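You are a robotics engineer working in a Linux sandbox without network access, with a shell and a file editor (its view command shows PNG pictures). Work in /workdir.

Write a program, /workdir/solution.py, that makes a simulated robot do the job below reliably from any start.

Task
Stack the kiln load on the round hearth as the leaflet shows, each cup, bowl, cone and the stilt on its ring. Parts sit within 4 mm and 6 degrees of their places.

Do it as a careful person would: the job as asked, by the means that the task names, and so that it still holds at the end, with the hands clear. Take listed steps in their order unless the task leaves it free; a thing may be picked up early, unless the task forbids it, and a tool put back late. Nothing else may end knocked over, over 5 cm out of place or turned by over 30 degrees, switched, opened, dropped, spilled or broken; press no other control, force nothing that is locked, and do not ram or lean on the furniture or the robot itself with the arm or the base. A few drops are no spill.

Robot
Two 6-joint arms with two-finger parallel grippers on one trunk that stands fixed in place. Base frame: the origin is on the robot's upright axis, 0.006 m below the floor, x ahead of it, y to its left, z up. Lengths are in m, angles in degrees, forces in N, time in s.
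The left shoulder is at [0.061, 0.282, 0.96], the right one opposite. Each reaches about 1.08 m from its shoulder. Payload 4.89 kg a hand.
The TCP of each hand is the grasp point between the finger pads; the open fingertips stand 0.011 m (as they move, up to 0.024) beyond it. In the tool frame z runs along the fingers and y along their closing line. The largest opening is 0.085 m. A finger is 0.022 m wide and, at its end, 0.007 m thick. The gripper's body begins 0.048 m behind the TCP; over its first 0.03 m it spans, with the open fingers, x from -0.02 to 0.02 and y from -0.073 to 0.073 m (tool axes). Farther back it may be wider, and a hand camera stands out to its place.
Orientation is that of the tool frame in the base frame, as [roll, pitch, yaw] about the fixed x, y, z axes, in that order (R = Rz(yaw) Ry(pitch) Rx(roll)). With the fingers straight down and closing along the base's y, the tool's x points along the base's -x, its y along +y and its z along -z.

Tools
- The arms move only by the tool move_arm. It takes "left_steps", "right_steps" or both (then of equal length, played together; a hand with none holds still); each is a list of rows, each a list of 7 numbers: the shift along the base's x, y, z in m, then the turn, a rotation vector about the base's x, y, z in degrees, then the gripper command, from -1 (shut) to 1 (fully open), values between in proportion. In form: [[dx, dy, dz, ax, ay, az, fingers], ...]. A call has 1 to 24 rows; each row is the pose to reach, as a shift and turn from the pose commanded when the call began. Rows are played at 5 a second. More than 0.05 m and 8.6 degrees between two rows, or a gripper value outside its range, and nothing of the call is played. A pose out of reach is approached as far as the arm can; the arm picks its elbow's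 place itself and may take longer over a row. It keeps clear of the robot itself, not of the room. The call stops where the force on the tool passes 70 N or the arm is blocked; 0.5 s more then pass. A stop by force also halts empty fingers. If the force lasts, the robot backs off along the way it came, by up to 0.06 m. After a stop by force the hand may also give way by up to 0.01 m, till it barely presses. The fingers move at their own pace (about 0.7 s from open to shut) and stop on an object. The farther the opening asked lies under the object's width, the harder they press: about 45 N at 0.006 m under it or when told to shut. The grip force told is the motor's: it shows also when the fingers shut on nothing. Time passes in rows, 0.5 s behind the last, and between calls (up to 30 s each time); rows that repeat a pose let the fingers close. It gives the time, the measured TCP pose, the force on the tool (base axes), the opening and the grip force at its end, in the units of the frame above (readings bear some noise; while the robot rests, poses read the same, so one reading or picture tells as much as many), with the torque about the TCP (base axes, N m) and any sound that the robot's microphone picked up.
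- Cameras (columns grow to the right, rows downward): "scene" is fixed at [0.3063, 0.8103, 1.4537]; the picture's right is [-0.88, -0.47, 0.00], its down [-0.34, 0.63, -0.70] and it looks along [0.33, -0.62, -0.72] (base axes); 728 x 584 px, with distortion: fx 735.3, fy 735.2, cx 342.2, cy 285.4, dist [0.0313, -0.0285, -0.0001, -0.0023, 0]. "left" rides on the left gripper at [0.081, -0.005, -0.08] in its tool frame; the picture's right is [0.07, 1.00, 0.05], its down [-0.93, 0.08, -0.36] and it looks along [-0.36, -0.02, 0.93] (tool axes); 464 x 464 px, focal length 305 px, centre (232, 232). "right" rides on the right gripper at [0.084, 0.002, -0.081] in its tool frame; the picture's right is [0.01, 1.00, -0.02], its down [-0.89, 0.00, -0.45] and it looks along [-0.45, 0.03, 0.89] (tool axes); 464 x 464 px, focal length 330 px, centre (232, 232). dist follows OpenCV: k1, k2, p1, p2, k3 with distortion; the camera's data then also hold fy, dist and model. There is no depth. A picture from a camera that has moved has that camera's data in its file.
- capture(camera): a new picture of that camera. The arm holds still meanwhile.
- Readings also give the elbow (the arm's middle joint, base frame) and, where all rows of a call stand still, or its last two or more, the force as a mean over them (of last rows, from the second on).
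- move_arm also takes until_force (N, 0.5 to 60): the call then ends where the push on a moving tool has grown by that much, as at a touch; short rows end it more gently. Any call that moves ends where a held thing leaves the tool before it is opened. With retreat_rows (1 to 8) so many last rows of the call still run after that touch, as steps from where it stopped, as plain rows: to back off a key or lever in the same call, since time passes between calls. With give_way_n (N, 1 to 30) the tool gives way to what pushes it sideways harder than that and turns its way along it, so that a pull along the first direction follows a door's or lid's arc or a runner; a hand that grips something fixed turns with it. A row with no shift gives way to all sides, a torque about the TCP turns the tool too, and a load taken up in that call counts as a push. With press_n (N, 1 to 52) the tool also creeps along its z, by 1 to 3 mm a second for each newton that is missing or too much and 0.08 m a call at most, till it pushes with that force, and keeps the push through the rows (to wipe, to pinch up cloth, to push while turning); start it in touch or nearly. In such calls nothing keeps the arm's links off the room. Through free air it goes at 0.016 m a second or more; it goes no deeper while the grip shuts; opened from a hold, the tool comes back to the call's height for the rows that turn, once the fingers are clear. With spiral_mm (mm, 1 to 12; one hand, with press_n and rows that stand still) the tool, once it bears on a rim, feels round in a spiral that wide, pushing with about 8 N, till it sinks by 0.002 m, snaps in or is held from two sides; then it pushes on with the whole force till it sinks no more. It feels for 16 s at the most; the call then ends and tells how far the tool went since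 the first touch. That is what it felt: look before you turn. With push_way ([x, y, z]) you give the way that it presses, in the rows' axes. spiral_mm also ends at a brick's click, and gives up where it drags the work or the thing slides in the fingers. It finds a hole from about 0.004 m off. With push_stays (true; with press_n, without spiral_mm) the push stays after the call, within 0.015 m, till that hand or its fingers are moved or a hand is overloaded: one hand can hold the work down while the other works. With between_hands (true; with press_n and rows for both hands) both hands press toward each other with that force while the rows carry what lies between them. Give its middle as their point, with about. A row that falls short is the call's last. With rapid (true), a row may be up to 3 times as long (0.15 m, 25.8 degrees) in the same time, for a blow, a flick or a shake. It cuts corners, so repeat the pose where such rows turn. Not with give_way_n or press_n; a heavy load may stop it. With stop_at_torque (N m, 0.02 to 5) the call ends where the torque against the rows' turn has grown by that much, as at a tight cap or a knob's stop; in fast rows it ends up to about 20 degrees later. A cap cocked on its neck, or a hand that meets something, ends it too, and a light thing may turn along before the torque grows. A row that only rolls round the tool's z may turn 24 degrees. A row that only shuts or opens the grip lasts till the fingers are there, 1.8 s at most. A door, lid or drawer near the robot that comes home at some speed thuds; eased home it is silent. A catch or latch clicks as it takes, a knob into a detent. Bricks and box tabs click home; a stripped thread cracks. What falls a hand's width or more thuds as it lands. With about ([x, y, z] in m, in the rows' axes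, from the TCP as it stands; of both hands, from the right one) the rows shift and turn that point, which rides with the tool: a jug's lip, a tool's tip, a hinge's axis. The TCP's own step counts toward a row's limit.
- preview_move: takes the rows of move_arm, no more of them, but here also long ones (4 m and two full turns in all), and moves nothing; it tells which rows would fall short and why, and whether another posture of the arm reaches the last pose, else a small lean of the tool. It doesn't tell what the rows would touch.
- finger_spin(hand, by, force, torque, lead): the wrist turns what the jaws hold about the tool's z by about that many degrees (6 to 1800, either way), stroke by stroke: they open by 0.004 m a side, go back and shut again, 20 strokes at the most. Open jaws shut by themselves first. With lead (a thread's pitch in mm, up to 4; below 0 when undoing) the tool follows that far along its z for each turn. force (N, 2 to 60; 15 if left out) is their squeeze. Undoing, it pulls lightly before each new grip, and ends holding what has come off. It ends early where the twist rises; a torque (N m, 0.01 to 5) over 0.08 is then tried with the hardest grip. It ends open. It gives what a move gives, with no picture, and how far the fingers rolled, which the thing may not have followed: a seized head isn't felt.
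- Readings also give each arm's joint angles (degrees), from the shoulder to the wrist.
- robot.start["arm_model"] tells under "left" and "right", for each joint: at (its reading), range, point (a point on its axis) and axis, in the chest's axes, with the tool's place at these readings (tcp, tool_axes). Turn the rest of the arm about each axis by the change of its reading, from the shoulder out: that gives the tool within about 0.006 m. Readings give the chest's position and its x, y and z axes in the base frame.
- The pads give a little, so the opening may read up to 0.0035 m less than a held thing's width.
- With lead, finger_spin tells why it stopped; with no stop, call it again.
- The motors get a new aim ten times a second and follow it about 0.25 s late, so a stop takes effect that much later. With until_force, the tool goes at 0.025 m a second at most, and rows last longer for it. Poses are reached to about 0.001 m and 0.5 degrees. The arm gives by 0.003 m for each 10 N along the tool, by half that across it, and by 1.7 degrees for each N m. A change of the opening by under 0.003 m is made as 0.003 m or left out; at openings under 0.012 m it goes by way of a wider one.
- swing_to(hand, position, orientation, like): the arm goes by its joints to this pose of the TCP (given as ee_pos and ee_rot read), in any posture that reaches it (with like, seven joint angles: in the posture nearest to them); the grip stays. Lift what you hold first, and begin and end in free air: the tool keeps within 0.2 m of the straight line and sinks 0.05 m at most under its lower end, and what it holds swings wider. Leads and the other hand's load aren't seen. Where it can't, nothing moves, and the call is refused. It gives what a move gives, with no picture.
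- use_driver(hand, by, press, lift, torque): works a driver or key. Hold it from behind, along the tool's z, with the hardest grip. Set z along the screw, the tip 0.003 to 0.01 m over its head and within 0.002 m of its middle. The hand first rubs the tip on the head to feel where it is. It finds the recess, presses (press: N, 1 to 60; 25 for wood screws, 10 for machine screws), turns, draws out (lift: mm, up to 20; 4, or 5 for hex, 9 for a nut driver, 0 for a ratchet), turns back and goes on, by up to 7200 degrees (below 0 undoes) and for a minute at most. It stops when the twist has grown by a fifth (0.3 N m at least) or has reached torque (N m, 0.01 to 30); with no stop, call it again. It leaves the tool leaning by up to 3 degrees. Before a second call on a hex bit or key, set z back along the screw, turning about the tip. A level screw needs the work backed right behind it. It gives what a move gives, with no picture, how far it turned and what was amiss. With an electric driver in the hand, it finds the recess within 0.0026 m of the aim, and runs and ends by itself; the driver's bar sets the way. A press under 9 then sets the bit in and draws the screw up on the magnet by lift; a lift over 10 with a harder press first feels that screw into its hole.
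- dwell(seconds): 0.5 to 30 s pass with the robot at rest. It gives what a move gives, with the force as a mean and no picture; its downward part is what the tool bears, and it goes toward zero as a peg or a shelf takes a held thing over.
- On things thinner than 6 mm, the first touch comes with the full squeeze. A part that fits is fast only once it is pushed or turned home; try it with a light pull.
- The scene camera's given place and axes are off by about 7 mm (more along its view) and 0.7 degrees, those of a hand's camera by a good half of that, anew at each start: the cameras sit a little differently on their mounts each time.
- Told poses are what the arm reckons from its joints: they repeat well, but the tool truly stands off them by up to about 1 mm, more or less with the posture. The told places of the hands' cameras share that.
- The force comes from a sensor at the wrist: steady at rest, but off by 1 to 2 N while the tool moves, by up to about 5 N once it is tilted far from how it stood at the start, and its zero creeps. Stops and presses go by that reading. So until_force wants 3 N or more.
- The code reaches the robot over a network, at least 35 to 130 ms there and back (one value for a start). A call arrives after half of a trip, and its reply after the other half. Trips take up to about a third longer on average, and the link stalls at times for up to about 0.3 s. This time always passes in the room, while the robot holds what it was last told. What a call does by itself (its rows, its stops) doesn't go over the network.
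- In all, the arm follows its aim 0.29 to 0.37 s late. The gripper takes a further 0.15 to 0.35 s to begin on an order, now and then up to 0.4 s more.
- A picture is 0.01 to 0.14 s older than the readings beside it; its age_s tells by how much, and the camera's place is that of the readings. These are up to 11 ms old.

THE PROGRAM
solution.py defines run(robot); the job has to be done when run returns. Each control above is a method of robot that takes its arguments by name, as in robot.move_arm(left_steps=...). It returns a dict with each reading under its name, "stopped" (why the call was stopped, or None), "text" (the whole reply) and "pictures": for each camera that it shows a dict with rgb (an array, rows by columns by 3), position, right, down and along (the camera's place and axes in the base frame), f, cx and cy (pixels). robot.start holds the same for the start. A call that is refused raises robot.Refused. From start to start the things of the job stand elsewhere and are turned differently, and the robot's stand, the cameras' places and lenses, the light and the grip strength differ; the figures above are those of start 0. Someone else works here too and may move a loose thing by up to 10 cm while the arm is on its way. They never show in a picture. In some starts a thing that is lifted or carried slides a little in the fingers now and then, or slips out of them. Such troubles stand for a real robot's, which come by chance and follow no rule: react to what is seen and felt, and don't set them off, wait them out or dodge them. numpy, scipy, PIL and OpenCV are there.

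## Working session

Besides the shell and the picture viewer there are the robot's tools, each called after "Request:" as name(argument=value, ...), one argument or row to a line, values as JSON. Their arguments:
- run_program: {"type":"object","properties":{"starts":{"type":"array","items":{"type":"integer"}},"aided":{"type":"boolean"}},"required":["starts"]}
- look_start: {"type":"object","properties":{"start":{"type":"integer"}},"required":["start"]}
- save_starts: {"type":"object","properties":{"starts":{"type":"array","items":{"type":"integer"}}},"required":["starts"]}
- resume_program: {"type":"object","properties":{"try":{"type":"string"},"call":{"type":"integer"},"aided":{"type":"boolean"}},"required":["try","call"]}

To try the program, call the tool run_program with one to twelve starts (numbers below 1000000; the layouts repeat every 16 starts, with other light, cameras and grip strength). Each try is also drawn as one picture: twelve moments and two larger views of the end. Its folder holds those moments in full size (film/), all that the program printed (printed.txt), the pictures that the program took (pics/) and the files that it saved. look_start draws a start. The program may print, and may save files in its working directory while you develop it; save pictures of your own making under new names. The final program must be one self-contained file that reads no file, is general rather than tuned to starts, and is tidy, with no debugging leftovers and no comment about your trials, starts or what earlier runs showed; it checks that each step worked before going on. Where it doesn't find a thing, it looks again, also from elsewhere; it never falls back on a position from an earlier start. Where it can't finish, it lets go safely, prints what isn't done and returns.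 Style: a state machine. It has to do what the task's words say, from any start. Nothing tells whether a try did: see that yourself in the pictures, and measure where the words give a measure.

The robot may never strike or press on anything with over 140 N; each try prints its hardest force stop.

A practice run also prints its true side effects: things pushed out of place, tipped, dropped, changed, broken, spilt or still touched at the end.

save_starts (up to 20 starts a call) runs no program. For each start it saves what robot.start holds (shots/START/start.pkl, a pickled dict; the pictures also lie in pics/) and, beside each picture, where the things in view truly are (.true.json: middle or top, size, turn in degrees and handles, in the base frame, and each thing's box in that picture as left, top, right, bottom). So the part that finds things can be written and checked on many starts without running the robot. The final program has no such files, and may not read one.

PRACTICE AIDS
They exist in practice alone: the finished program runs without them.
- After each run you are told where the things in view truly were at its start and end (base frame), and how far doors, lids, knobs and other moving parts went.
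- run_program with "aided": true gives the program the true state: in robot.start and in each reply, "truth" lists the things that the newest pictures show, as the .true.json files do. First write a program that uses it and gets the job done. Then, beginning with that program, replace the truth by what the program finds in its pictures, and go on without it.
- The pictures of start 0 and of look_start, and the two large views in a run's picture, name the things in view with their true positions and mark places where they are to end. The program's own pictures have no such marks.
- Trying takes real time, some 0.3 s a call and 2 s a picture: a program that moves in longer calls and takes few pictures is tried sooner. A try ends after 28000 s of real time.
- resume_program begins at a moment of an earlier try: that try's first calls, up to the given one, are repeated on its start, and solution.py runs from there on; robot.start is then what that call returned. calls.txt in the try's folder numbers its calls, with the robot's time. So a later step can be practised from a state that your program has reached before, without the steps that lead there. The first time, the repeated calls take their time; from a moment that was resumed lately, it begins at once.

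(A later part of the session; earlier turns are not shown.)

```bash
cd /workdir; cat dev/p3*.py
```

```text
# --------------------------------------------------------------------------
# The kit. Proportions are in kit units of about a millimetre; how long a unit
# is across and upwards is measured at run time.
# --------------------------------------------------------------------------

RING_CIRCLE, RING_RADIUS, MIDDLE_RING_RADIUS = 52.0, 25.9, 14.55
PIN_CIRCLE, HOLE_RADIUS, PIN_RADIUS, PIN_LENGTH, PEG_LENGTH = 66.0, 6.7, 5.6, 19.8, 10.0
DISC_RADIUS = {"hearth": 94.4, "shelf": 85.0}
HEARTH_HEIGHT, SHELF_THICKNESS = 30.0, 9.8


def polygon(radius, z, sides=32, x=0.0, y=0.0, first=0.0):
    angles = np.radians(first) + np.arange(sides) * 2 * np.pi / sides
    return np.column_stack([x + radius * np.cos(angles), y + radius * np.sin(angles),
                            np.full(sides, float(z))])


def revolved(profile, **options):
    return np.array([polygon(max(radius, 0.01), z, **options) for radius, z in profile])


class Shape:
    """A mesh of stacked polygons, which tells the edges that show from a viewpoint."""

    def __init__(self, lofts):
        starts, ends, normals, triangles = [], [], [], []
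        for rings in lofts:
            ahead = np.roll(rings, -1, axis=1)
            faces = unit(np.cross(ahead[:-1] - rings[1:], ahead[1:] - rings[:-1]))
            starts += [rings[1:-1], rings[:-1]]
            ends += [ahead[1:-1], rings[1:]]
            normals += [np.stack([faces[:-1], faces[1:]], axis=2),
                        np.stack([np.roll(faces, 1, axis=1), faces], axis=2)]
            triangles += [np.stack([rings[:-1], ahead[:-1], ahead[1:]], axis=2),
                          np.stack([rings[:-1], ahead[1:], rings[1:]], axis=2)]
        self.starts = np.vstack([a.reshape(-1, 3) for a in starts])
        self.spans = np.vstack([a.reshape(-1, 3) for a in ends]) - self.starts
        self.sides = np.vstack([a.reshape(-1, 2, 3) for a in normals])
        self.sharp = (self.sides[:, 0] * self.sides[:, 1]).sum(axis=1) < 0.5
        self.triangles = np.vstack([a.reshape(-1, 3, 3) for a in triangles])

    def hidden(self, eye, points):
        corners = self.triangles - eye
        corners = corners[np.linalg.det(corners) < -1e-10]
        shares = np.einsum("pk,tkc->ptc", points - eye, np.linalg.inv(corners), optimize=True)
        return ((shares.min(axis=2) > 0) & (shares.sum(axis=2) > 1 + 0.004 / norm(eye))).any(axis=1)

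    def contour(self, eye, count=120):
        """Evenly spread points on the visible outlines and creases, with their tangents."""
        facing = np.einsum("esk,ek->es", self.sides, eye - self.starts) > 0
        shown = (facing[:, 0] != facing[:, 1]) | (self.sharp & facing.all(axis=1))
        starts, spans = self.starts[shown], self.spans[shown]
        lengths = np.linalg.norm(np.cross(spans, unit(eye - starts)), axis=1)
        marks = np.cumsum(lengths)
        wanted = (np.arange(count) + 0.5) / count * marks[-1]
        edge = np.searchsorted(marks, wanted)
        points = starts[edge] + spans[edge] * ((marks[edge] - wanted) / lengths[edge])[:, None]
        visible = ~self.hidden(eye, points)
        return points[visible], unit(spans[edge])[visible]


class Kind:
    """A sort of small part. Its frame lies in the middle of its foot, z along its axis.

    colour: the colour map in which it shows, and points that show it from any side.
    fallen: the colour map in which it shows when it has fallen, and the tilts it may rest at.
    bulk:   (radius, top) of cylinders that enclose it.
    grip:   (width, height, distance from the axis) of where the pads take it.
    period: degrees after which it looks the same, 0 if it is round.
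    sure:   the quality of fit from which it counts as found; rounded rims give faint edges.
    face:   what shows of it from above, if its sides are lost in its own shadow then.
    """

    def __init__(self, name, scale, lofts, colour, fallen, bulk, grip, period=0, sure=0.72, face=None):
        self.name, self.period, self.sure = name, period, sure
        self.shape = Shape([rings * scale for rings in lofts])
        self.face = Shape([rings * scale for rings in face]) if face else self.shape
        self.colour, self.probes = colour[0], np.vstack(colour[1:]) * scale
        self.fallen_colour, *self.tilts = fallen
        self.bulk = np.array(bulk) * scale[1:]
        self.corners = np.vstack([polygon(radius, z, 12) for radius, z in [(self.bulk[0, 0], 0), *self.bulk]])
        self.radius, self.height = self.bulk.max(axis=0)
        self.skin = np.vstack([np.unique(self.shape.starts, axis=0), 0 * UP, self.height * UP])
        self.width, self.grip_height, self.grip_offset = np.array(grip) * scale[[0, 2, 0]]
        self.middle = UP * self.height / 2

    def contour(self, eye):
        points, tangents = (self.face if unit(eye)[2] > 0.55 else self.shape).contour(eye)
        return points, tangents, np.zeros(len(points), bool)


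class Disc:
    """The hearth or a shelf. Its frame lies in the middle of its top, x towards a peg or hole."""

    period, sure = 120, 0.65
    middle = np.zeros(3)

    def __init__(self, name, scale):
        self.name = name
        self.radius = DISC_RADIUS[name] * scale[0]
        self.height = (SHELF_THICKNESS if name == "shelf" else HEARTH_HEIGHT) * scale[2]
        self.width = self.height
        self.bulk = [(self.radius, 0.0)]
        self.corners = self.skin = np.vstack([polygon(self.radius, 0), polygon(self.radius, -self.height)])
        circles = [(0, 0, DISC_RADIUS[name], 48, False), (0, 0, MIDDLE_RING_RADIUS, 20, True)]
        circles += [(RING_CIRCLE, angle, RING_RADIUS, 36, True) for angle in (60, 180, 300)]
        if name == "shelf":
            circles += [(PIN_CIRCLE, angle, HOLE_RADIUS, 8, False) for angle in (0, 120, 240)]
        self.points = scale * np.vstack([distance * heading(angle) + polygon(radius, 0, count)
                                         for distance, angle, radius, count, _ in circles])
        self.outward = np.vstack([polygon(1, 0, circle[3]) for circle in circles])
        self.lines = np.concatenate([np.full(*circle[3:]) for circle in circles])

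    def contour(self, eye):
        shown = np.ones(len(self.points), bool)
        shown[:48] = ((eye - self.points) * self.outward).sum(axis=1)[:48] < 0
        return self.points[shown], np.cross(UP, self.outward[shown]), self.lines[shown]


def build_kit(across, upwards):
    """Models of all parts, for the given lengths of a kit unit."""
    scale = np.array([across, across, upwards])

    def prop(name, top):
        body = top - PIN_LENGTH
        profile = [(0, 0), (12.4, 0), (12.4, body), (PIN_RADIUS, body), (PIN_RADIUS, top - 3.7),
                   (3.9, top), (0, top)]
        return Kind(name, scale, [revolved(profile)],
                    colour=("tan", polygon(7, body - 3, 5), polygon(3, 20, 3)), fallen=("tan lump", 90),
                    bulk=[(12.2, body), (PIN_RADIUS, top)], grip=(24.0, body - 16, 0))

    cup = [(0, 0), (15.4, 0), (18.7, 8), (20.4, 22), (20.7, 40), (20.4, 54.4), (19.4, 55.4),
           (16.9, 54.6), (16.9, 22), (15.4, 8), (12, 4.5), (0, 4)]
    bowl = [(0, 0), (15.7, 0), (21.1, 8), (23.8, 17), (24.5, 25), (24.8, 32.8), (23.8, 33.8),
            (21.3, 32.7), (21, 17), (15.7, 6), (11, 4), (0, 4)]
    pot = [(0, 0), (24.5, 0), (27.1, 6), (27.4, 16), (25.6, 25), (20.2, 33), (18.3, 38), (18.3, 42.8),
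           (15, 42.6), (23, 25), (23, 8), (19, 4.5), (0, 4)]
    cone = [revolved([(0, 0), (11.1, 0), (11.1, 11.8), (9.6, 13.3), (0, 13.3)]),
            np.array([polygon(radius, z, 3, x, first=60)
                      for radius, z, x in ((8.3, 13.3, 0), (2.7, 43.3, 3.7), (0.01, 43.3, 3.7))])]
    leg = np.array([[7.8, -4.7, 0], [24.3, -4.7, 0], [24.3, 4.7, 0], [7.8, 4.7, 0], [4.6, 8, 0]])
    star = np.vstack([leg @ turn(UP * angle).T for angle in (0, 120, 240)])
    stilt, stilt_top = ([np.array([star * size + z * UP for size, z in ((1e-3, low), (1, low), (1, 10), (1e-3, 10))])]
                        for low in (0, 9.9))

    kinds = [
        Disc("hearth", scale), Disc("shelf", scale), prop("tall prop", 87.8), prop("short prop", 74.1),
        Kind("cup", scale, [revolved(cup)], colour=("blue", polygon(16, 50, 8)), fallen=("blue", 89, 180),
             bulk=[(20.6, 55.5)], grip=(40.5, 41, 0), sure=0.64),
        Kind("bowl", scale, [revolved(bowl)], colour=("green rim", polygon(23, 33.5, 12)),
             fallen=("green lump", 72, 86, 180), bulk=[(24.7, 33.7)], grip=(48.6, 26, 0), sure=0.64),
        Kind("pot", scale, [revolved(pot)], colour=("red", polygon(22, 20, 8)), fallen=("red", 90, 108, 180),
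             bulk=[(27.3, 28), (21, 43.6)], grip=(54, 19, 0), sure=0.64),
        Kind("cone", scale, cone, colour=("pink", polygon(1.5, 20, 3), polygon(1, 27, 2)),
             fallen=("pink", 94, 108), bulk=[(11.1, 13.3), (7.5, 43.4)], grip=(22, 8, 0), period=360),
        Kind("stilt", scale, stilt, colour=("white", polygon(8, 10, 12)), fallen=("white", 90, 180),
             bulk=[(24.7, 15.6)], grip=(9.2, 5, 20), period=120, sure=0.64, face=stilt_top),
    ]
    return {kind.name: kind for kind in kinds}


# --------------------------------------------------------------------------
# Fitting models to pictures
# --------------------------------------------------------------------------

Sighting = namedtuple("Sighting", "kind pose quality")
Match = namedtuple("Match", "points pixels normals offsets weights")
FAIR_FIT, GOOD_FIT = 0.45, 0.55


def freedoms(shifts=(), turns=()):
    """Ways in which a fit may move a model: about 3 mm along, or 6 degrees about, each axis."""
    return np.array([[*(0.003 * axis), 0, 0, 0] for axis in shifts]
                    + [[0, 0, 0, *(6.0 * axis)] for axis in turns])


def sliding(kind, pose, height_free=False):
    return freedoms(np.eye(3)[:2 + height_free], [UP] if kind.period or is_fallen(pose) else [])


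def outline(kind, pose, view):
    points, tangents, lines = kind.contour((view.eye - pose.p) @ pose.R)
    return placed(points, pose), tangents @ pose.R.T, lines


def in_sight(kind, pose, view, share=0.8):
    return view.shows(view.project(placed(kind.corners, pose))).mean() > share


def pixel_size(pose, views):
    return min(norm(view.eye - pose.p) / view.focal for view in views)


def match(kind, pose, view, reach):
    """Pair the model's contour with the edges within `reach` pixels of it."""
    points, tangents, lines = outline(kind, pose, view)
    pixels, normals = view.normals(points, tangents)
    offsets, strengths = view.edges_near(pixels, normals, reach)
    weights = ramp(strengths, 5, 16)
    if lines.any():
        offsets[lines], strengths = view.edges_near(pixels[lines], normals[lines], reach, lines=True)
        weights[lines] = ramp(strengths, 1, 6)
    shown = view.shows(pixels)
    return Match(*(values[shown] for values in (points, pixels, normals, offsets, weights)))


def fit(kind, pose, views, moves, reaches=(3.5, 2.5, 2)):
    """Refine a pose on the edges. The quality is the share of the contour that is borne out."""
    quality = 0.0
    blur = max(1.0, 0.0007 / pixel_size(pose, views))
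    for reach in blur * np.array(reaches):
        pivot = placed(kind.middle, pose)
        matches = [match(kind, pose, view, reach) for view in views]
        if sum(len(m.points) for m in matches) < 20:
            return Sighting(kind, pose, 0.0)
        slopes = []
        for view, m in zip(views, matches):
            motion = moves[:, None, :3] + np.cross(np.radians(moves[:, None, 3:]), m.points - pivot)
            change = (view.project(m.points + 0.01 * motion) - m.pixels) / 0.01
            slopes.append((change * m.normals).sum(axis=2).T)
        slopes = np.vstack(slopes)
        offsets = np.concatenate([m.offsets for m in matches])
        weights = np.concatenate([m.weights for m in matches])
        step = np.zeros(len(moves))
        for spread in (reach / 2, reach / 3, 0.6 * blur, 0.5 * blur):
            weighted = slopes.T * weights / (1 + ((offsets - slopes @ step) / spread) ** 2)
            step = np.linalg.solve(weighted @ slopes + np.eye(len(moves)), weighted @ offsets)
        shift, spin = (step @ moves)[:3], turn((step @ moves)[3:])
        pose = Pose(pivot + shift + spin @ (pose.p - pivot), spin @ pose.R)
        quality = float(np.mean(weights * ramp(np.abs(offsets - slopes @ step) / blur, 1.5, 0.8)))
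    return Sighting(kind, pose, quality)


def lattice(radius, step, axes=np.eye(3)[:2]):
    """Shifts on a square grid within a circle."""
    ticks = np.arange(-int(radius / step), int(radius / step) + 1) * step
    grid = np.stack(np.meshgrid(ticks, ticks), axis=-1).reshape(-1, 2)
    return grid[np.linalg.norm(grid, axis=1) <= radius + 1e-9] @ axes


def best_poses(kind, poses, shifts, views, count=1):
    """Of all poses under all shifts, those whose contours lie best on the pictures' edges."""
    ranked = []
    for pose in poses:
        score = np.zeros(len(shifts))
        for view in views:
            points, tangents, lines = outline(kind, pose, view)
            nx, ny = view.normals(points, tangents)[1].T
            pixels = view.project(points + shifts[:, None])
            field = sample(view.edge_field, pixels)
            support = field[..., 0] * (nx * nx - ny * ny) + field[..., 1] * 2 * nx * ny
            if lines.any():
                support[:, lines] = sample(view.colour("line"), pixels[:, lines]) / 255
            score += (support * view.shows(pixels)).mean(axis=1)
        for _ in range(max(1, count // len(poses))):
            best = shifts[score.argmax()]
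            ranked.append((score.max(), shifted(pose, best)))
            score[np.linalg.norm(shifts - best, axis=1) < 0.003] = -1
    return [pose for _, pose in sorted(ranked, key=lambda entry: -entry[0])[:count]]


def best_fit(kind, poses, views, moves):
    return max((fit(kind, pose, views, moves) for pose in poses), key=lambda seen: seen.quality)


def locate(kind, pose, views, radius, any_yaw=False, height_free=False):
    """Find a thing within a radius of a pose. It takes a clearly better fit to put it elsewhere."""
    yaws = np.linspace(0, kind.period, 24, endpoint=False) if any_yaw and kind.period else [0]
    poses = [Pose(pose.p, turn(UP * yaw) @ pose.R) for yaw in yaws]
    poses = best_poses(kind, poses, lattice(radius, 2 * pixel_size(pose, views)), views, count=3)
    moves = sliding(kind, pose, height_free)
    here, elsewhere = fit(kind, pose, views, moves), best_fit(kind, poses, views, moves)
    return elsewhere if elsewhere.quality > here.quality + (0 if any_yaw else 0.1) else here


def resting(kind, axes, point):
    """The pose with these axes that rests on a point, with its middle above it."""
    pose = Pose(point - axes @ kind.middle, axes)
    return shifted(pose, UP * (point[2] - placed(kind.skin, pose)[:, 2].min()))


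def locate_fallen(kind, point, views):
    """Find a fallen part near a point of a surface; it counts for a bit less than a standing one."""
    rolls = range(0, kind.period or 1, 60)
    poses = [resting(kind, toppled(yaw, tilt, roll), point) for tilt, roll in product(kind.tilts, rolls)
             for yaw in range(0, 360 if tilt < 180 else kind.period or 1, 10)]
    found = []
    for pose in best_poses(kind, poses, lattice(0.025, 0.0025), views, count=6):
        seen = fit(kind, pose, views, sliding(kind, pose), (5, 3.5))
        turns = np.eye(3) if kind.period else [UP, seen.pose.R[:, 1]]
        seen = fit(kind, seen.pose, views, freedoms(np.eye(3), turns), (4, 3, 2.5, 2))
        settled = resting(kind, seen.pose.R, np.append(placed(kind.middle, seen.pose)[:2], point[2]))
        if (seen.pose.p - settled.p)[2] < 0.004:
            seen = fit(kind, settled, views, sliding(kind, pose))
        found.append(seen._replace(quality=0.94 * seen.quality))
    return max(found, key=lambda seen: seen.quality)


def colour_scores(kind, feet, views, fallen=False):
    """How well a part at each of these places would account for the colours seen there."""
    colour, probes, reach = kind.colour, kind.probes, kind.radius
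    if fallen:
        colour, reach = kind.fallen_colour, max(kind.radius, kind.height / 2)
        probes = polygon(0.2 * kind.radius, min(kind.radius, kind.height), 4)
    halo = polygon(reach + 0.009, probes[:, 2].mean(), 6)
    total, seen = np.zeros(len(feet)), np.zeros(len(feet))
    for view in views:
        near = view.shows(view.project(feet + probes.mean(axis=0)))
        pixels = view.project(feet[near, None] + np.vstack([probes, halo]))
        values = sample(cv2.dilate(view.colour(colour), square(3)), pixels) / 255
        shown = view.shows(pixels[:, :len(probes)]).all(axis=1)
        total[near] += shown * (values[:, :len(probes)].mean(axis=1) - 0.6 * values[:, len(probes):].mean(axis=1))
        seen[near] += shown
    return total / np.maximum(seen, 1)


def peaks(places, scores, least, spacing, most):
    found = []
    scores = scores.copy()
    while len(scores) and len(found) < most and scores.max() > least:
        crest = (apart(places, places[scores.argmax()]) < spacing / 2) & (scores > scores.max() - 0.1)
        found.append(np.array([*places[crest, :2].mean(axis=0), places[scores.argmax(), 2]]))
        scores[apart(places, found[-1]) < spacing] = 0
    return found


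def nearest_views(kind, pose, views, count=3):
    showing = [view for view in views if in_sight(kind, pose, view)]
    return sorted(showing, key=lambda view: norm(view.eye - pose.p))[:count]


def detect_standing(kind, feet, views):
    """Fits of a kind at those of the places where its colour shows."""
    found = []
    for foot in peaks(feet, colour_scores(kind, feet, views), 0.4, 0.02, 14):
        chosen = nearest_views(kind, upright(foot), views)
        if chosen:
            found.append(locate(kind, upright(foot), chosen, 0.009, any_yaw=True))
    return found


def round_patches(view):
    """The large, bright, round patches in a picture taken from above: pixel and roundness."""
    level, cell, half = view.eye[2] - 0.5, 0.003, 130
    middle = view.on_level(view.centre, level)
    ticks = np.arange(-half, half + 1) * cell
    ground = middle + np.stack([*np.meshgrid(ticks, ticks), np.zeros((len(ticks),) * 2)], axis=-1)
    red = cv2.GaussianBlur(np.log(sample(view.rgb[..., 0], view.project(ground)) + 20), (0, 0), 1)
    dx, dy = (cv2.Sobel(red, cv2.CV_32F, *order) for order in ((1, 0), (0, 1)))
    size = np.sqrt(dx * dx + dy * dy + 0.25)
    best = np.zeros_like(red)
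    for radius in range(19, 52):
        x, y = np.meshgrid(*[np.arange(-radius - 1, radius + 2.0)] * 2)
        ring = ramp(np.abs(np.hypot(x, y) - radius), 1, 0)
        ring /= -ring.sum() * radius
        best = np.maximum(best, cv2.filter2D(dx / size, -1, x * ring, borderType=cv2.BORDER_CONSTANT)
                          + cv2.filter2D(dy / size, -1, y * ring, borderType=cv2.BORDER_CONSTANT))
    ground, best = ground.reshape(-1, 3), best.ravel()
    return [(view.project(p), best[apart(ground, p) < 0.01].max())
            for p in peaks(ground, best, 0.55, 0.08, 5)]


def find_disc_row(views):
    """Rough middles of the right shelf, the hearth and the left shelf, or None."""
    patches = [(view, *patch) for view in views for patch in round_patches(view)]
    if len(patches) < 4:
        return None
    roundness = np.array([patch[2] for patch in patches])

    def spots(z):
        return np.array([view.on_level(pixel, z) for view, pixel, _ in patches])

    def agreement(z):
        return ramp(apart(spots(z)[:, None], spots(z)), 0.04, 0).sum() - len(patches)

    level = max(np.arange(0.55, 1.0, 0.004), key=agreement)
    if agreement(level) < 1:
        return None
    discs = sorted(peaks(spots(level), roundness, 0, 0.1, 8), key=lambda p: p[1])
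    rows = [row for row in combinations(discs, 3)
            if all(0.16 < apart(row[1], end) < 0.42 for end in row[::2])
            and angle_between(row[1] - row[0], row[2] - row[1]) < 50]
    return max(rows, default=None,
               key=lambda row: sum(roundness[apart(spots(level), p) < 0.06].max() for p in row))


def adjust(discs, across, sightings):
    """Fit the discs' poses, the kit's size and the cameras' seats to all pictures at once.

    sightings: (view, index of the disc, its model points in kit units, Match).
    """
    cameras = list(dict.fromkeys(view.camera for view, *_ in sightings))
    seat_spread = np.tile([0.005] * 3 + [0.4] * 3, len(cameras))

    def unpack(x):
        for camera, trim in zip(cameras, x[13:].reshape(-1, 6)):
            camera.seat = Pose(trim[:3].copy(), turn(trim[3:]))
        return [upright(row[:3], row[3]) for row in x[:12].reshape(3, 4)], x[12]

    def misfit(x):
        poses, size = unpack(x)
        errors = [m.weights * (((view.project(placed(points * size, poses[i])) - m.pixels)
                                * m.normals).sum(axis=1) - m.offsets)
                  for view, i, points, m in sightings]
        return np.concatenate([*errors, x[13:] / seat_spread])

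    first = np.concatenate([*([*disc.p, yaw_of(disc)] for disc in discs), [across], 0 * seat_spread])
    sizes = np.concatenate([np.tile([0.001] * 3 + [1], 3), [1e-5], seat_spread / 4])
    return unpack(least_squares(misfit, first, x_scale=sizes, loss="soft_l1", f_scale=0.4, max_nfev=25).x)


def calibrate(row, views):
    """From rough middles: the three discs' poses and the length of a kit unit across."""
    names = ("shelf", "hearth", "shelf")

    def sight(across, i, view, radius):
        disc = Disc(names[i], np.full(3, across))
        return locate(disc, upright(row[i]), [view], radius, any_yaw=True, height_free=True)

    pairs = [(i, view) for i, view in product(range(3), views)
             if view.shows(view.project(row[i] + polygon(0.07, 0, 8))).mean() > 0.8]
    if {i for i, _ in pairs} != {0, 1, 2}:
        return None
    closest = min(pairs, key=lambda pair: apart(pair[1].eye, row[pair[0]]) + (pair[0] == 1))
    trials = [(sight(across, *closest, 0.016), across) for across in np.arange(0.82e-3, 1.32e-3, 0.05e-3)]
    seen, across = max(trials, key=lambda trial: trial[0].quality)
    across *= (closest[1].eye - row[closest[0]])[2] / (closest[1].eye - seen.pose.p)[2]
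    discs, sightings = [None] * 3, []
    for i, view in pairs:
        seen = sight(across, i, view, 0.02)
        yaw = yaw_of(discs[i] or seen.pose)
        yaw += wrap(yaw_of(seen.pose) - yaw, Disc.period)
        seen = fit(seen.kind, upright(seen.pose.p, yaw), [view], sliding(seen.kind, seen.pose, True))
        if seen.quality > GOOD_FIT:
            m = match(seen.kind, seen.pose, view, 2)
            sightings.append((view, i, placed(m.points, inverse(seen.pose)) / across, m))
            discs[i] = seen.pose
    counts = Counter(view.camera for view in {view for view, *_ in sightings})
    if any(disc is None for disc in discs) or len(counts) < 2 or min(counts.values()) < 5:
        return None
    return adjust(discs, across, sightings)
```

```bash
cd /workdir; cat dev/p4*.py
```

```text
# --------------------------------------------------------------------------
# What is known of the bench
# --------------------------------------------------------------------------

class Part:
    """A thing of the kit, where it was last seen."""

    def __init__(self, kind, pose):
        self.kind, self.pose = kind, pose

    @property
    def corners(self):
        return placed(self.kind.corners, self.pose)

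    @property
    def middle(self):
        return placed(self.kind.middle, self.pose)

    @property
    def bottom(self):
        return self.pose.p[2] + (self.kind.skin @ self.pose.R[2]).min()

    @property
    def top(self):
        return self.pose.p[2] + (self.kind.skin @ self.pose.R[2]).max()

    @property
    def spine(self):
        return placed(np.outer(np.linspace(0.2, 1.8, 5), self.kind.middle), self.pose)

    def columns(self):
        """Upright cylinders (x, y, radius, top) that enclose it."""
        if is_fallen(self.pose):
            return [(*point[:2], self.kind.radius, self.top) for point in self.spine]
        return [(*self.pose.p[:2], radius, self.pose.p[2] + top) for radius, top in self.kind.bulk]

    def overlaps(self, other):
        radii = self.kind.radius, other.kind.radius
        return ((apart(self.middle, other.middle) < 0.7 * sum(radii)
                 or apart(self.spine[:, None], other.spine).min() < min(radii))
                and min(self.top, other.top) - max(self.bottom, other.bottom) > 0.012)

    def may_hide(self, other, eye):
        return self.top > other.bottom + 0.004 and (
            self.bottom > other.top - 0.004 or apart(eye, self.middle) < apart(eye, other.middle))


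class Slot:
    """A place in the stack. The offset is in the frame of the disc that it stands on."""

    def __init__(self, kind, level, offset):
        self.kind, self.level, self.offset = kind, level, offset
        self.part = None
        self.attempts = self.searches = 0

    def __str__(self):
        return f"{self.kind.name} over the {('hearth', 'lower shelf', 'upper shelf')[self.level]}"


class Ground:
    """The bench from above: where its felt is bare, and where foreign things stand on it."""

    CELL, HALF = 0.004, 175

    def __init__(self, middle, back, views, bodies):
        ticks = np.arange(-self.HALF, self.HALF + 1) * self.CELL
        self.middle = middle
        places = middle + np.stack([*np.meshgrid(ticks, ticks), np.zeros((len(ticks),) * 2)], axis=-1)
        seen, felt = np.zeros((2, *places.shape[:2]), np.uint8)
        for view in views:
            pixels = view.project(places)
            shown = view.without(bodies).shows(pixels)
            seen |= shown
            felt |= shown & (sample(view.colour("felt"), pixels) > 127)
        _, labels, sizes, _ = cv2.connectedComponentsWithStats(cv2.morphologyEx(felt, cv2.MORPH_OPEN, square(3)))
        felt = ((sizes[labels, cv2.CC_STAT_AREA] > 0.2 * felt.sum()) & (labels > 0)).astype(np.uint8)
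        bench = np.zeros_like(felt)
        stamp(bench, np.vstack([np.argwhere(felt)[:, ::-1], [self.HALF] * 2]), 1)
        inland = self.depth(bench)
        behind = (places - middle) @ back > 0.15
        vacant = np.ones_like(felt)
        for corners in bodies:
            stamp(vacant, self.cells(corners) + 0.5, 0)
        strange = seen & vacant & (1 - felt) & ((inland > 0.012) | behind)
        _, labels = cv2.connectedComponents(cv2.morphologyEx(strange, cv2.MORPH_OPEN, square(3)))
        more_than_shadows = labels[(labels > 0) & (self.depth(vacant) > 0.02)]
        self.foreign = np.isin(labels, more_than_shadows).astype(np.uint8)
        self.distance = self.depth(1 - self.foreign) - self.depth(self.foreign)
        self.standing_room = places[(bench > 0) & (self.depth(1 - felt) < 0.045) & (apart(places, middle) < 0.68)]
        self.parking_room = places[::4, ::4][((inland > 0.06) & (self.distance > 0.06) & ~behind)[::4, ::4]]

    def depth(self, mask):
        return self.CELL * cv2.distanceTransform(mask, cv2.DIST_L2, 5).clip(0, 2 * self.HALF)

    def cells(self, points):
        return (points - self.middle)[:, :2] / self.CELL + self.HALF

    def recognise(self, part):
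        """Strike out a foreign thing that has turned out to be this part."""
        if self.to_foreign(part.spine).min() < 0:
            stamp(self.foreign, self.cells(part.middle + polygon(part.kind.radius + 0.015, 0)) + 0.5, 0)
            self.distance = self.depth(1 - self.foreign) - self.depth(self.foreign)

    def to_foreign(self, points):
        """Distance from above to the nearest foreign thing, negative over one."""
        return sample(self.distance, self.cells(points))

    def foreign_top(self, distance):
        """How high a foreign thing may be: the wider, the higher, as with the sloping leaflet."""
        return self.middle[2] + np.clip(0.05 - 2 * distance, 0.05, 0.3)

    def foreign_gap(self, body):
        distance = self.to_foreign(body[:, :3]) - body[:, 3]
        return np.maximum(distance, body[:, 2] - body[:, 3] - self.foreign_top(distance)).min()


def distinct(sightings, taken=()):
    """The good sightings as parts, best first, without those that stand in a better one."""
    parts = []
    for seen in sorted(sightings, key=lambda seen: -seen.quality):
        part = Part(seen.kind, seen.pose)
        if seen.quality > seen.kind.sure and not any(part.overlaps(other) for other in [*taken, *parts]):
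            parts.append(part)
    return parts


def measure_upwards(hearth, back, across, views):
    """The upward length of a kit unit with which the tall parts fit the pictures best."""
    def bench_height(upwards):
        return hearth.p[2] - HEARTH_HEIGHT * upwards

    def fitness(upwards):
        kit = build_kit(across, upwards)
        return sum(max(locate(kit[name], at_height(pose, bench_height(upwards)), chosen, 0.006).quality
                       for name in names) for names, pose, chosen in samples)

    feet = Ground(at_height(hearth, bench_height(0.001)).p, back, views, []).standing_room
    samples = []
    for names, count in ((["cup"], 3), (["tall prop", "short prop"], 6)):
        kind = build_kit(across, 0.001)[names[-1]]
        found = sorted(detect_standing(kind, feet, views), key=lambda seen: -seen.quality)[:count]
        samples += [(names, seen.pose, nearest_views(kind, seen.pose, views, 4)) for seen in found]
    samples = [entry for entry in samples if entry[2]]
    trials = np.arange(0.8e-3, 1.21e-3, 0.025e-3)
    scores = np.array([fitness(upwards) for upwards in trials])
    return float(np.average(trials, weights=(scores - 0.93 * scores.max()).clip(1e-9)))


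class World:
    """The kit, the stack as the leaflet shows it, and the loose parts on the bench.

    leads: places where something has gone astray and that are yet to be searched.
    """

    def __init__(self, discs, across, views):
        self.rightward = heading(azimuth(discs[0].p - discs[2].p))
        self.back = np.cross(UP, self.rightward)
        self.across, self.upwards = across, measure_upwards(discs[1], self.back, across, views)
        self.kit = build_kit(across, self.upwards)
        self.hearth = Part(self.kit["hearth"], discs[1])
        self.bench = self.hearth.bottom
        self.loose = [Part(self.kit["shelf"], pose) for pose in discs[::2]]
        self.stands = [(*shelf.pose.p[:2], 0.055, shelf.bottom) for shelf in self.loose]
        self.slots = self.lay_out()
        self.leads = []
        self.map_ground(views)
        self.take_stock(views)
        self.map_ground(views)

    def lay_out(self):
        """The places in the order of the leaflet; of three alike, the farthest comes first."""
        hearth = self.hearth.pose

        def middle(name, level, height=0.0, yaw=0.0):
            return [Slot(self.kit[name], level, upright(UP * height, yaw))]

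        def three(name, level, circle, first):
            offsets = [circle * self.across * heading(first + step) for step in (0, 120, 240)]
            offsets.sort(key=lambda offset: -norm(placed(offset, hearth)))
            return [Slot(self.kit[name], level, upright(offset)) for offset in offsets]

        cone_yaw = max((30, 150, 270), key=lambda yaw: hearth.R @ heading(yaw) @ self.rightward)
        slots = []
        for level, (ware, prop) in enumerate((("cup", "tall prop"), ("bowl", "short prop"))):
            slots += middle("cone", level, yaw=cone_yaw) + three(ware, level, RING_CIRCLE, 60)
            slots += three(prop, level, PIN_CIRCLE, 0)
            slots += middle("shelf", level, self.kit[prop].bulk[0, 1] + self.kit["shelf"].height)
        return slots + middle("stilt", 2) + middle("pot", 2, self.kit["stilt"].height)

    @property
    def stacked(self):
        return [self.hearth] + [slot.part for slot in self.slots if slot.part]

    @property
    def discs(self):
        return [part for part in self.stacked if isinstance(part.kind, Disc)]

    @property
    def open_slots(self):
        return [slot for slot in self.slots if not slot.part]

    @property
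    def ready_slots(self):
        """The open places on the topmost disc."""
        return [slot for slot in self.open_slots if slot.level == len(self.discs) - 1]

    @property
    def uncovered(self):
        """The stacked parts on the topmost disc."""
        return [slot.part for slot in self.slots if slot.part and slot.level == len(self.discs) - 1]

    def on_stack(self, part):
        return apart(part.middle, self.hearth.pose.p) < self.hearth.kind.radius

    def covers(self, part):
        """Whether something loose lies under a part."""
        return any(apart(part.middle, other.middle) < part.kind.radius + other.kind.radius
                   and other.top < part.bottom + 0.004 for other in self.loose)

    def place_of(self, slot):
        return compose(self.discs[slot.level].pose, slot.offset)

    def missing(self):
        return Counter(slot.kind for slot in self.open_slots) - Counter(part.kind for part in self.loose)

    def map_ground(self, views):
        self.ground = Ground(at_height(self.hearth.pose, self.bench).p, self.back, views,
                             [part.corners for part in self.stacked + self.loose])

    def unstack(self, part):
        for slot in self.slots:
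            if slot.part is part:
                slot.part = None
                self.loose.append(part)

    def lose(self, part):
        self.unstack(part)
        self.loose.remove(part)
        self.leads.append(part.middle)

    def clear_view(self, part, view):
        """The picture without what stands before the part."""
        return view.without([other.corners for other in self.stacked + self.loose
                             if other is not part and other.may_hide(part, view.eye)])

    def look_for(self, part, views, radius=0.006, any_yaw=False, share=0.7):
        """Fit a part near its last place. None if no picture shows enough of that place."""
        views = [self.clear_view(part, view) for view in views if in_sight(part.kind, part.pose, view, share)]
        views = [view for view in views if in_sight(part.kind, part.pose, view, share)]
        views.sort(key=lambda view: norm(view.eye - part.pose.p))
        return locate(part.kind, part.pose, views[:3], radius, any_yaw) if views else None

    def drift(self, view):
        """How far the stack seems shifted in a picture, through the arm's error in that posture."""
        disc = self.discs[-1]
        seen = fit(disc.kind, disc.pose, [self.clear_view(disc, view)], freedoms(np.eye(3)[:2]), (4, 3, 2))
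        shift = seen.pose.p - disc.pose.p
        return shift if seen.quality > 0.4 and norm(shift) < 0.004 else np.zeros(3)

    def unexplained(self, views, feet):
        """The pictures, and the places on a surface, without the known parts that rise above it."""
        parts = [part for part in self.stacked + self.loose if part.top > feet[0, 2] + 0.0125]
        for part in parts:
            feet = feet[(apart(feet, part.middle) > part.kind.radius) | (feet[:, 2] < part.bottom - 0.02)]
        return [view.without([part.corners for part in parts]) for view in views], feet

    def newcomers(self, views, surface):
        """Fits of the kinds still needed, standing wherever their colour shows."""
        rest, feet = self.unexplained(views, surface)
        return [self.look_for(Part(kind, upright(foot)), views, 0.014, any_yaw=True)
                for kind in dict.fromkeys(slot.kind for slot in self.open_slots if isinstance(slot.kind, Kind))
                for foot in peaks(feet, colour_scores(kind, feet, rest), 0.38, 0.02, 45)]

    def casualties(self, views, surface):
        """Fits of the missing kinds and their look-alikes, lying wherever their colour shows."""
        rest, feet = self.unexplained(views, surface)
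        colours = {kind.fallen_colour for kind in self.missing() if isinstance(kind, Kind)}
        sightings = []
        for kind in [kind for kind in self.kit.values() if isinstance(kind, Kind) and kind.fallen_colour in colours]:
            for point in peaks(feet, colour_scores(kind, feet, rest, fallen=True), 0.35, 0.025, 12):
                seen = locate_fallen(kind, point, rest)
                if seen.quality > FAIR_FIT:
                    again = locate_fallen(kind, np.append(placed(kind.middle, seen.pose)[:2], point[2]), rest)
                    sightings += [seen, again]
        return [seen for seen in sightings if sum(in_sight(seen.kind, seen.pose, view, 0.5) for view in rest) > 1]

    def stray_shelves(self, views):
        """Fits of a missing shelf: at the height of the stands, on the bench, or in its place."""
        kind = self.kit["shelf"]
        if not (views and self.missing()[kind]):
            return []
        places = [(views[0].on_level(views[0].centre, z + kind.height), 0.13)
                  for z in (self.stands[0][3], self.bench)]
        places += [(self.place_of(slot).p + UP * rise, 0.02) for slot in self.ready_slots if slot.kind is kind
                   for rise in (0, 0.01, 0.02)]
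        rough = [locate(kind, upright(place), views[:1], radius, any_yaw=True) for place, radius in places]
        return [fit(kind, seen.pose, views, freedoms(np.eye(3), np.eye(3)), (6, 5, 4, 3, 2, 2)) for seen in rough]

    def confirm(self, parts, views):
        """See that parts are still there. Returns those that the pictures do not show."""
        unseen = []
        for part in parts:
            seen = self.look_for(part, views, 0.012)
            if seen is None:
                unseen.append(part)
            elif seen.quality < seen.kind.sure - 0.17:
                self.lose(part)
            elif part in self.loose or apart(seen.pose.p, part.pose.p) > 0.003:
                self.unstack(part)
                part.pose = seen.pose
        return unseen

    def admit(self, sightings, unseen):
        """List newly seen parts. One too many of a kind is one that has been moved here."""
        for part in distinct(sightings, self.stacked + self.loose):
            moved = [old for old in unseen if old.kind is part.kind and old in self.loose
                     and apart(old.middle, part.middle) < 0.12]
            if moved and not self.missing()[part.kind]:
                self.loose.remove(min(moved, key=lambda old: apart(old.middle, part.middle)))
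            if self.missing()[part.kind]:
                self.loose.append(part)
                self.ground.recognise(part)

    def take_stock(self, views, thorough=False):
        """Bring the list of parts up to date; if thorough, also what is on a disc or has fallen."""
        small = [part for part in self.loose if isinstance(part.kind, Kind)]
        unseen = self.confirm(self.loose + self.uncovered if thorough else small, views)
        sightings = self.newcomers(views, self.ground.standing_room)
        if thorough:
            sightings += self.casualties(views, self.ground.standing_room) + self.stray_shelves(views)
            for disc in [part for part in self.discs[-1:] + self.loose if isinstance(part.kind, Disc)]:
                top = disc.pose.p + lattice(disc.kind.radius, Ground.CELL)
                sightings += self.newcomers(views, top) + self.casualties(views, top)
            sightings += [self.look_for(Part(slot.kind, self.place_of(slot)), views, 0.012, any_yaw=True)
                          for slot in self.ready_slots if isinstance(slot.kind, Kind)]
        self.admit(filter(None, sightings), unseen)
```

```bash
cd /workdir; cat dev/p5*.py
```

```text
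# --------------------------------------------------------------------------
# Planning. Bodies are sets of balls, one row (x, y, z, radius) each.
# --------------------------------------------------------------------------

STANDING_LEANS = (-45, -25, 0, 15, 25, 35, 45, 55)
FALLEN_LEANS = range(-175, 180, 10)
SHELF_LEANS = (90, 68, 62, 56)
FINGER_PLAY = 0.006
SHELF_ENTRY_OPENING, SHELF_PLAY, SHELF_RELEASE_RISE, SHELF_RETREAT = 0.038, 0.0035, 0.0025, 0.036
HEADROOM = 0.02

Stance = namedtuple("Stance", "tool joints cost blockers body")
Move = namedtuple("Move", "part goal slot hand take put cost")


def first_of(options):
    return next(filter(None, options), None)


def cheapest(moves):
    return min(filter(None, moves), key=lambda move: move.cost, default=None)


def rest_pose(hand):
    return Pose(np.array([0.47, 0.64 * SIDE[hand], 1.08]), tool_axes(12 * SIDE[hand], 25))


def balls(points, radius):
    return np.column_stack([points, np.broadcast_to(radius, len(points))])


@lru_cache(maxsize=64)
def finger_points(opening):
    thirds = np.array([[1, 0], [0.5, 0.5], [0, 1]])
    return np.vstack([np.einsum("az,bx,zyxk->aybk", thirds, thirds, block.reshape(2, 2, 2, 3)).reshape(-1, 3)
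                      for block in finger_blocks(opening)])


def arm_body(arm, tool, joints, opening):
    """Fingers, wrist, gripper, camera and forearm; only the hand if the joints are not known."""
    hand = np.vstack([balls(finger_points(opening), 0),
                      [[0, 0, -0.25, 0.055], [0, 0, -0.205, 0.045], [0, 0, -0.17, 0.045],
                       [0, 0, -0.135, 0.042], [0, 0, -0.1, 0.04], [-0.05, 0, -0.12, 0.025],
                       [0.055, 0, -0.115, 0.025], [*placed(-0.014 * UP, arm.mount), 0.03]]])
    hand[:, :3] = placed(hand[:, :3], tool)
    if joints is None:
        return hand
    elbow, forearm_end, first_wrist, _, _ = arm_chain(arm.hand, joints)
    return np.vstack([hand, balls(np.linspace(forearm_end, first_wrist, 3), 0.058),
                      balls(np.linspace(elbow, forearm_end, 7), 0.05)])


def gap_between(body, other):
    distances = np.linalg.norm(body[:, None, :3] - other[:, :3], axis=2)
    return (distances - body[:, 3:] - other[:, 3]).min()


def cramped(body):
    """Whether the gripper or the camera of an arm's body comes close to its own forearm."""
    return gap_between(body[-16:-10], body[-7:]) < 0.028


def column_gaps(body, columns):
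    """The least distance of a body from each upright cylinder (x, y, radius, top)."""
    sideways = apart(body[:, None, :2], columns[:, :2]) - columns[:, 2]
    above = body[:, 2:3] - columns[:, 3]
    return (np.hypot(sideways.clip(0), above.clip(0)) - body[:, 3:]).min(axis=0)


def open_width(kind):
    return kind.width + 2 * FINGER_PLAY


def backed(tool, distance=SHELF_RETREAT):
    return shifted(tool, -distance * tool.R[:, 2])


def shelf_lift(tool):
    """Poses that lift a shelf off its stand and level the hand as it gains room."""
    slope = turn_between(np.eye(3), turn_onto(tool.R[:, 2], heading(azimuth(tool.R[:, 2]))))
    pad = 0.012 * tool.R[:, 2]
    return [Pose(tool.p + pad - turn(share * slope) @ pad + UP * rise, turn(share * slope) @ tool.R)
            for share, rise in ((0.4, 0.02), (0.55, 0.06), (1.0, 0.14))]


def part_grips(kind, pose, fallen):
    """Ways to hold a small part, as (key, tool pose, cost). Grips of one key hold it alike."""
    floor, tip = Part(kind, pose).bottom, fingertip_reach(kind.width)
    leans, heights = STANDING_LEANS, [kind.grip_height]
    if fallen:
        leans, heights = FALLEN_LEANS, [max(kind.grip_height, 0.012)]
        heights += [z for z in (heights[0] + 0.011, heights[0] - 0.022) if 0.016 < z < kind.bulk[0, 1]]
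    for spin, lean, height in product(range(0, 360, 60 if kind.grip_offset else 15), leans, heights):
        R = pose.R @ tool_axes(spin, lean)
        if R[2, 2] < -0.3 and abs(R[2, 1]) < 0.135:
            pad = kind.grip_offset * heading(spin + 3 * (spin % 120)) + UP * height
            tool = Pose(placed(pad, pose) - (tip - 0.011) * R[:, 2], R)
            lowest = tool.p[2] + tip * R[2, 2] - np.abs(R[2, :2]) @ [0.011, open_width(kind) / 2 + 0.0075]
            yield ((lean, height, spin % kind.period if kind.period else 0),
                   shifted(tool, UP * max(0, floor + 0.0025 - lowest)),
                   ((math.degrees(math.asin(R[2, 0])) - 25) / 60) ** 2)


def shelf_grips(kind, pose, leans):
    """Ways to pinch a shelf's rim. Near the bench there is only room for a slanting hand."""
    half_bite = 0.135 * kind.radius
    for spin, roll, lean in product(range(0, 360, 3), (90, -90), leans):
        R = tool_axes(spin, lean, roll)
        pad = (half_bite - kind.radius) * heading(spin) - UP * kind.height / 2
        grip = Pose(pad - (fingertip_reach(kind.width) - half_bite) * R[:, 2], R)
        yield (roll, spin % 120), compose(pose, grip), ((90 - lean) / 30) ** 4


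class Planner:
    """Chooses hands, grips, routes and viewpoints that keep clear of everything known.

    mishaps: tool poses at which something went wrong, and which are shunned from then on.
    """

    def __init__(self, arms):
        self.arms = arms
        self.world = None
        self.mishaps = []
        self.resting = {hand: arm_body(arms[hand], rest_pose(hand), joints_for(hand, rest_pose(hand)), 0.05)
                        for hand in HANDS}

    def lift_needed(self, body):
        """How far a body has to rise to pass over all that may be below it."""
        world = self.world
        if world is None:
            return 0.0
        points, radii = body[:, :3], body[:, 3]
        ceiling = np.full(len(body), max([world.stands[0][3]] + [
            part.top for part in world.loose if not world.on_stack(part)]))
        over_stack = apart(points, world.hearth.pose.p) < world.hearth.kind.radius + radii + 0.015
        stack_top = max(part.top for part in world.stacked + world.loose if world.on_stack(part))
        ceiling[over_stack] = ceiling[over_stack].clip(stack_top)
        distance = world.ground.to_foreign(points) - radii
        ceiling = np.maximum(ceiling, (distance < 0.01) * world.ground.foreign_top(distance))
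        return max(0.0, (ceiling + HEADROOM + radii - points[:, 2]).max())

    def raised(self, arm, tool, load=None, flipped=False):
        """The pose lifted until the hand and its load, given in the tool frame, are clear."""
        body = arm_body(arm, tool, joints_for(arm.hand, tool, flipped), FULL_OPENING / 2)
        if load:
            body = np.vstack([body, balls(placed(load.corners, tool), 0)])
        return shifted(tool, UP * self.lift_needed(body))

    def route(self, arm, goal, load=None):
        """Poses that lead straight up, over all things, and to the clear height above a goal."""
        goal = self.raised(arm, goal, load, arm.flipped)
        path = arm.joint_path(goal)
        heights = [self.raised(arm, pose, load, arm.flipped).p[2] for pose in path]
        heights = [max(heights[max(0, i - 1):i + 2]) for i in range(len(path))]
        heights = np.minimum(np.maximum.accumulate(heights), np.maximum.accumulate(heights[::-1])[::-1])
        return [at_height(pose, z) for pose, z in zip(path, heights)] + [goal]

    def viewpoint(self, point, distance, hands=HANDS, bearings=(15,), leans=(25, 35, 45, 55, 65), beside=None):
        """A hand and a pose that look at a point. Bearings are turned inwards from the arm's line."""
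        hands = sorted(hands, key=lambda hand: apart(point, shoulder(hand)))
        for lean, bearing, hand in product(leans, bearings, hands):
            arm = self.arms[hand]
            yaw = azimuth(point - shoulder(hand)) - SIDE[hand] * bearing
            tool = arm.camera_over(point, tool_axes(yaw, lean), distance)
            joints = joints_for(hand, tool)
            if joints is not None:
                body = arm_body(arm, tool, joints, FULL_OPENING)
                other = self.resting[OTHER[hand]] if beside is None else beside
                if self.lift_needed(body) == 0 and gap_between(body, other) > 0.045 and not cramped(body):
                    return hand, tool
        return None

    def any_viewpoint(self, point, hands=HANDS):
        return first_of(self.viewpoint(point, distance, hands) for distance in (0.31, 0.36, 0.41, 0.48))

    def stances(self, part, pose, grips, pinned, putting, foreseen=()):
        """For each hand and grip key, the ways in which the hand can be at the part."""
        world, is_shelf = self.world, isinstance(part.kind, Disc)
        there = Part(part.kind, pose)
        others = [other for other in world.loose if other is not part]
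        movable = {other for other in others if isinstance(other.kind, Kind)} - pinned
        crowd = {other for other in others if (putting or is_shelf or isinstance(other.kind, Disc))
                 and apart(other.spine[:, None], there.spine).min() < other.kind.radius + part.kind.radius
                 and other.top > there.bottom + 0.004}
        owners, columns = zip(*[(other, column) for other in world.stacked + others for column in other.columns()],
                              *[(None, column) for column in [*world.stands, *foreseen]])
        columns = np.array(columns)
        columns[[owner in world.discs for owner in owners], 3] -= 0.004
        margins = [0.005 if owner in movable else 0.003 for owner in owners]
        if is_shelf and putting:
            columns[[owner in world.uncovered for owner in owners], 3] -= 0.002
        found = {}
        for (key, tool, cost), arm in product(grips, self.arms.values()):
            if not is_shelf:
                path = [(tool, open_width(part.kind))]
            elif putting:
                path = [(shifted(pose, UP * SHELF_RELEASE_RISE), part.kind.width + 2 * SHELF_PLAY)
                        for pose in (tool, backed(tool))]
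            else:
                path = [(pose, SHELF_ENTRY_OPENING) for pose in (tool, backed(tool), *shelf_lift(tool))]
            joints = [joints_for(arm.hand, pose, is_shelf) for pose, _ in path[:1]]
            if joints[0] is None:
                continue
            joints += [joints_for(arm.hand, pose, is_shelf) for pose, _ in path[1:]]
            bodies = [arm_body(arm, pose, q, opening) for (pose, opening), q in zip(path, joints)]
            if any(q is None for q in joints) or any(map(cramped, bodies)):
                continue
            body = np.vstack(bodies)
            gaps, foreign = column_gaps(body, columns), world.ground.foreign_gap(body)
            blockers = crowd | {owner for owner, gap, margin in zip(owners, gaps, margins) if gap < margin}
            load = Part(part.kind, compose(inverse(tool), there.pose))
            above = self.raised(arm, path[-1][0] if is_shelf and not putting else tool,
                                None if is_shelf and not putting else load, is_shelf)
            if (blockers <= movable and foreign > 0.003 and (body[:, 2] - body[:, 3]).min() > world.bench + 0.002
                    and joints_for(arm.hand, above, is_shelf) is not None
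                    and gap_between(body[body[:, 3] > 0], self.resting[OTHER[arm.hand]]) > 0.04):
                cost += (ramp(np.append(gaps, foreign), 0.025, 0) ** 3).sum() * 3 + 10 * len(blockers)
                cost += ramp(joints[0][2], 45, 14) ** 2 + 0.3 * ramp(abs(joints[0][5]), 160, 171)
                cost += sum(3 for bad in self.mishaps
                            if apart(bad.p, tool.p) < 0.015 and norm(turn_between(bad.R, tool.R)) < 25)
                found.setdefault((arm.hand, key), []).append(Stance(tool, joints[0], cost, blockers, body))
        return found

    @staticmethod
    def grips(part, pose, partners=None, shelf_leans=SHELF_LEANS):
        """Grips on a part at a pose; with partners, only those that hold it as one of these stances."""
        grips = (shelf_grips(part.kind, pose, shelf_leans) if isinstance(part.kind, Disc)
                 else part_grips(part.kind, pose, is_fallen(part.pose)))
        return [grip for grip in grips if partners is None or any((hand, grip[0]) in partners for hand in HANDS)]

    def takes(self, part, pose, pinned, partners=None):
        return self.stances(part, pose, self.grips(part, pose, partners), pinned, False)

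    def puts(self, part, pose, pinned, partners=None):
        return self.stances(part, pose, self.grips(part, pose, partners, [90]), pinned, True)

    @staticmethod
    def pair(part, goal, slot, takes, puts):
        """The cheapest move that takes and puts a part with one grip, or None."""
        return cheapest(Move(part, goal, slot, key[0], take, put,
                             take.cost + put.cost + ((take.joints[5] - put.joints[5]) / 200) ** 2)
                        for key in takes for take, put in product(takes[key], puts.get(key, [])))

    def free_spots(self, part, near, keep_clear=None):
        """Bare places on the bench with room for the fingers, nearest first."""
        world = self.world
        spots = world.ground.parking_room
        columns = np.array([column for other in world.stacked + world.loose if other is not part
                            for column in other.columns()] + world.stands)
        room = (apart(spots[:, None, :2], columns[:, :2]) - columns[:, 2]).min(axis=1)
        if keep_clear is not None:
            low = keep_clear[keep_clear[:, 2] - keep_clear[:, 3] < world.bench + part.kind.height + 0.03]
            room = np.minimum(room, (apart(spots[:, None], low[:, :3]) - low[:, 3]).min(axis=1, initial=1))
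        spots = spots[room > max(part.kind.radius, is_fallen(part.pose) * part.kind.height / 2) + 0.025]
        chosen, shunned = [], [bad.p for bad in self.mishaps]
        for spot in spots[np.argsort(apart(spots, near))]:
            if len(chosen) < 14 and all(apart(spot, other) > 0.05 for other in chosen + shunned):
                chosen.append(spot)
        return chosen

    def set_aside(self, part, spots):
        """A move that takes a part, just as it stands or lies, to the first of the spots that suits."""
        pinned = set(self.world.loose)
        takes = self.takes(part, part.pose, pinned)
        goals = [resting(part.kind, part.pose.R, spot) for spot in spots if takes]
        return first_of(self.pair(part, goal, None, takes, self.puts(part, goal, pinned, takes)) for goal in goals)

    def fetch_out(self):
        """A move that brings forward a part which the grown stack would hem in, or None."""
        world = self.world
        hearth = world.hearth.pose.p
        shadow = balls(np.array([hearth, hearth + 0.25 * world.back]), [0.11, 0.25])

        def ease(part, foreseen):
            takes = self.stances(part, part.pose, self.grips(part, part.pose), set(), False, foreseen)
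            return min((take.cost for options in takes.values() for take in options), default=100)

        for part in world.loose:
            level = max(slot.level for slot in world.slots if slot.kind is part.kind)
            if level and isinstance(part.kind, Kind) and apart(part.middle, hearth) < 0.22:
                height = sum(world.kit[name].height for name in ("tall prop", "short prop"))
                if part.kind.name == "cone":
                    height = world.kit["tall prop"].height
                stack = (*hearth[:2], world.kit["shelf"].radius, hearth[2] + height)
                if ease(part, [stack]) > ease(part, []) + 2.5:
                    aside = self.set_aside(part, self.free_spots(part, hearth - 0.22 * world.back, shadow))
                    if aside:
                        return aside
        return None

    def handy_spots(self, part, hands):
        """Free spots between a part and where these hands move most freely."""
        handy = np.array([0.55, 0.4 * np.mean([SIDE[hand] for hand in hands or HANDS]), 0])
        return self.free_spots(part, (part.middle + 2 * handy) / 3)

    def relay(self, part, takes, puts):
        """A move to a spot from which another grip or the other hand can finish."""
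        pinned = set(self.world.loose)
        for spot in self.handy_spots(part, {hand for hand, _ in takes} & {hand for hand, _ in puts}):
            for yaw in np.linspace(0, part.kind.period, 6, endpoint=False) if part.kind.period else [0]:
                goal = upright(spot, yaw)
                first = self.pair(part, goal, None, takes, self.puts(part, goal, pinned, takes))
                if first and self.pair(part, None, None, self.takes(part, goal, pinned, puts), puts):
                    return first
        return None

    def lay_ready(self, part, takes, spot):
        """A move that lays a fallen part on its side at a spot so that it can be stood up from there."""
        kind, pinned = part.kind, set(self.world.loose)
        tilt = tilt_of(part.pose) if 60 < tilt_of(part.pose) < 120 else 90
        roll = 180 if kind.grip_offset or not kind.period else 180 - azimuth(part.pose.R[2])
        endings = {(hand, (lean, height, spin)) for _, (lean, height, _) in self.puts(part, upright(spot), set())
                   for hand in HANDS for spin in range(0, 360, 15)}
        options = []
        for goal in [resting(kind, toppled(yaw, tilt, roll), spot) for yaw in range(0, 360, 30)]:
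            first = self.pair(part, goal, None, takes, self.puts(part, goal, pinned, takes))
            if first:
                options += [first._replace(cost=first.cost + take.cost)
                            for stances in self.takes(part, goal, pinned, endings).values() for take in stances]
        return cheapest(options)

    def stand_up(self, part, pinned):
        """A move that stands a fallen part on the bench, or else one that makes that easier."""
        takes, fixed = self.takes(part, part.pose, pinned), set(self.world.loose)
        spots = self.handy_spots(part, {hand for hand, _ in takes}) if takes else []
        goals = [upright(spot, yaw) for spot in spots for yaw in range(0, part.kind.period or 1, 60)]
        return (cheapest(self.pair(part, goal, None, takes, self.puts(part, goal, fixed, takes)) for goal in goals)
                or first_of(self.lay_ready(part, takes, spot) for spot in spots)
                or self.set_aside(part, [spot for spot in spots if apart(spot, part.middle) > 0.08]))

    def fill(self, slot, pinned):
        """The cheapest move that fills a slot or brings a part to where it can."""
        goal = self.world.place_of(slot)
        options = [(part, self.puts(part, goal, pinned)) for part in self.world.loose
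                   if part.kind is slot.kind and not is_fallen(part.pose)]
        moves = [self.pair(part, goal, slot, self.takes(part, part.pose, pinned, puts), puts) for part, puts in options]
        move = cheapest(move for move in moves if move and self.world.covers(move.part)) or cheapest(moves)
        return move or cheapest(self.relay(part, self.takes(part, part.pose, pinned), puts)
                                for part, puts in options if puts and isinstance(part.kind, Kind))

    def unblocked(self, propose):
        """The proposed move, or one that first takes a part out of its way; None if there is none."""
        pinned = set()
        for _ in range(4):
            move = propose(pinned)
            blockers = move and [part for part in self.world.loose if part in move.take.blockers | move.put.blockers]
            if not blockers:
                return move
            way = np.vstack([move.take.body, move.put.body])
            aside = first_of(self.set_aside(part, self.free_spots(part, part.middle, way)) for part in blockers)
            if aside:
                return aside
            pinned.update(blockers)
        return None

    def next_move(self, slot):
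        """The next move towards filling a slot. What has fallen over is stood up first."""
        for part in self.world.loose:
            if isinstance(part.kind, Kind) and is_fallen(part.pose):
                move = self.unblocked(lambda pinned: self.stand_up(part, pinned))
                if move:
                    return move
        return self.unblocked(lambda pinned: self.fill(slot, pinned))
```

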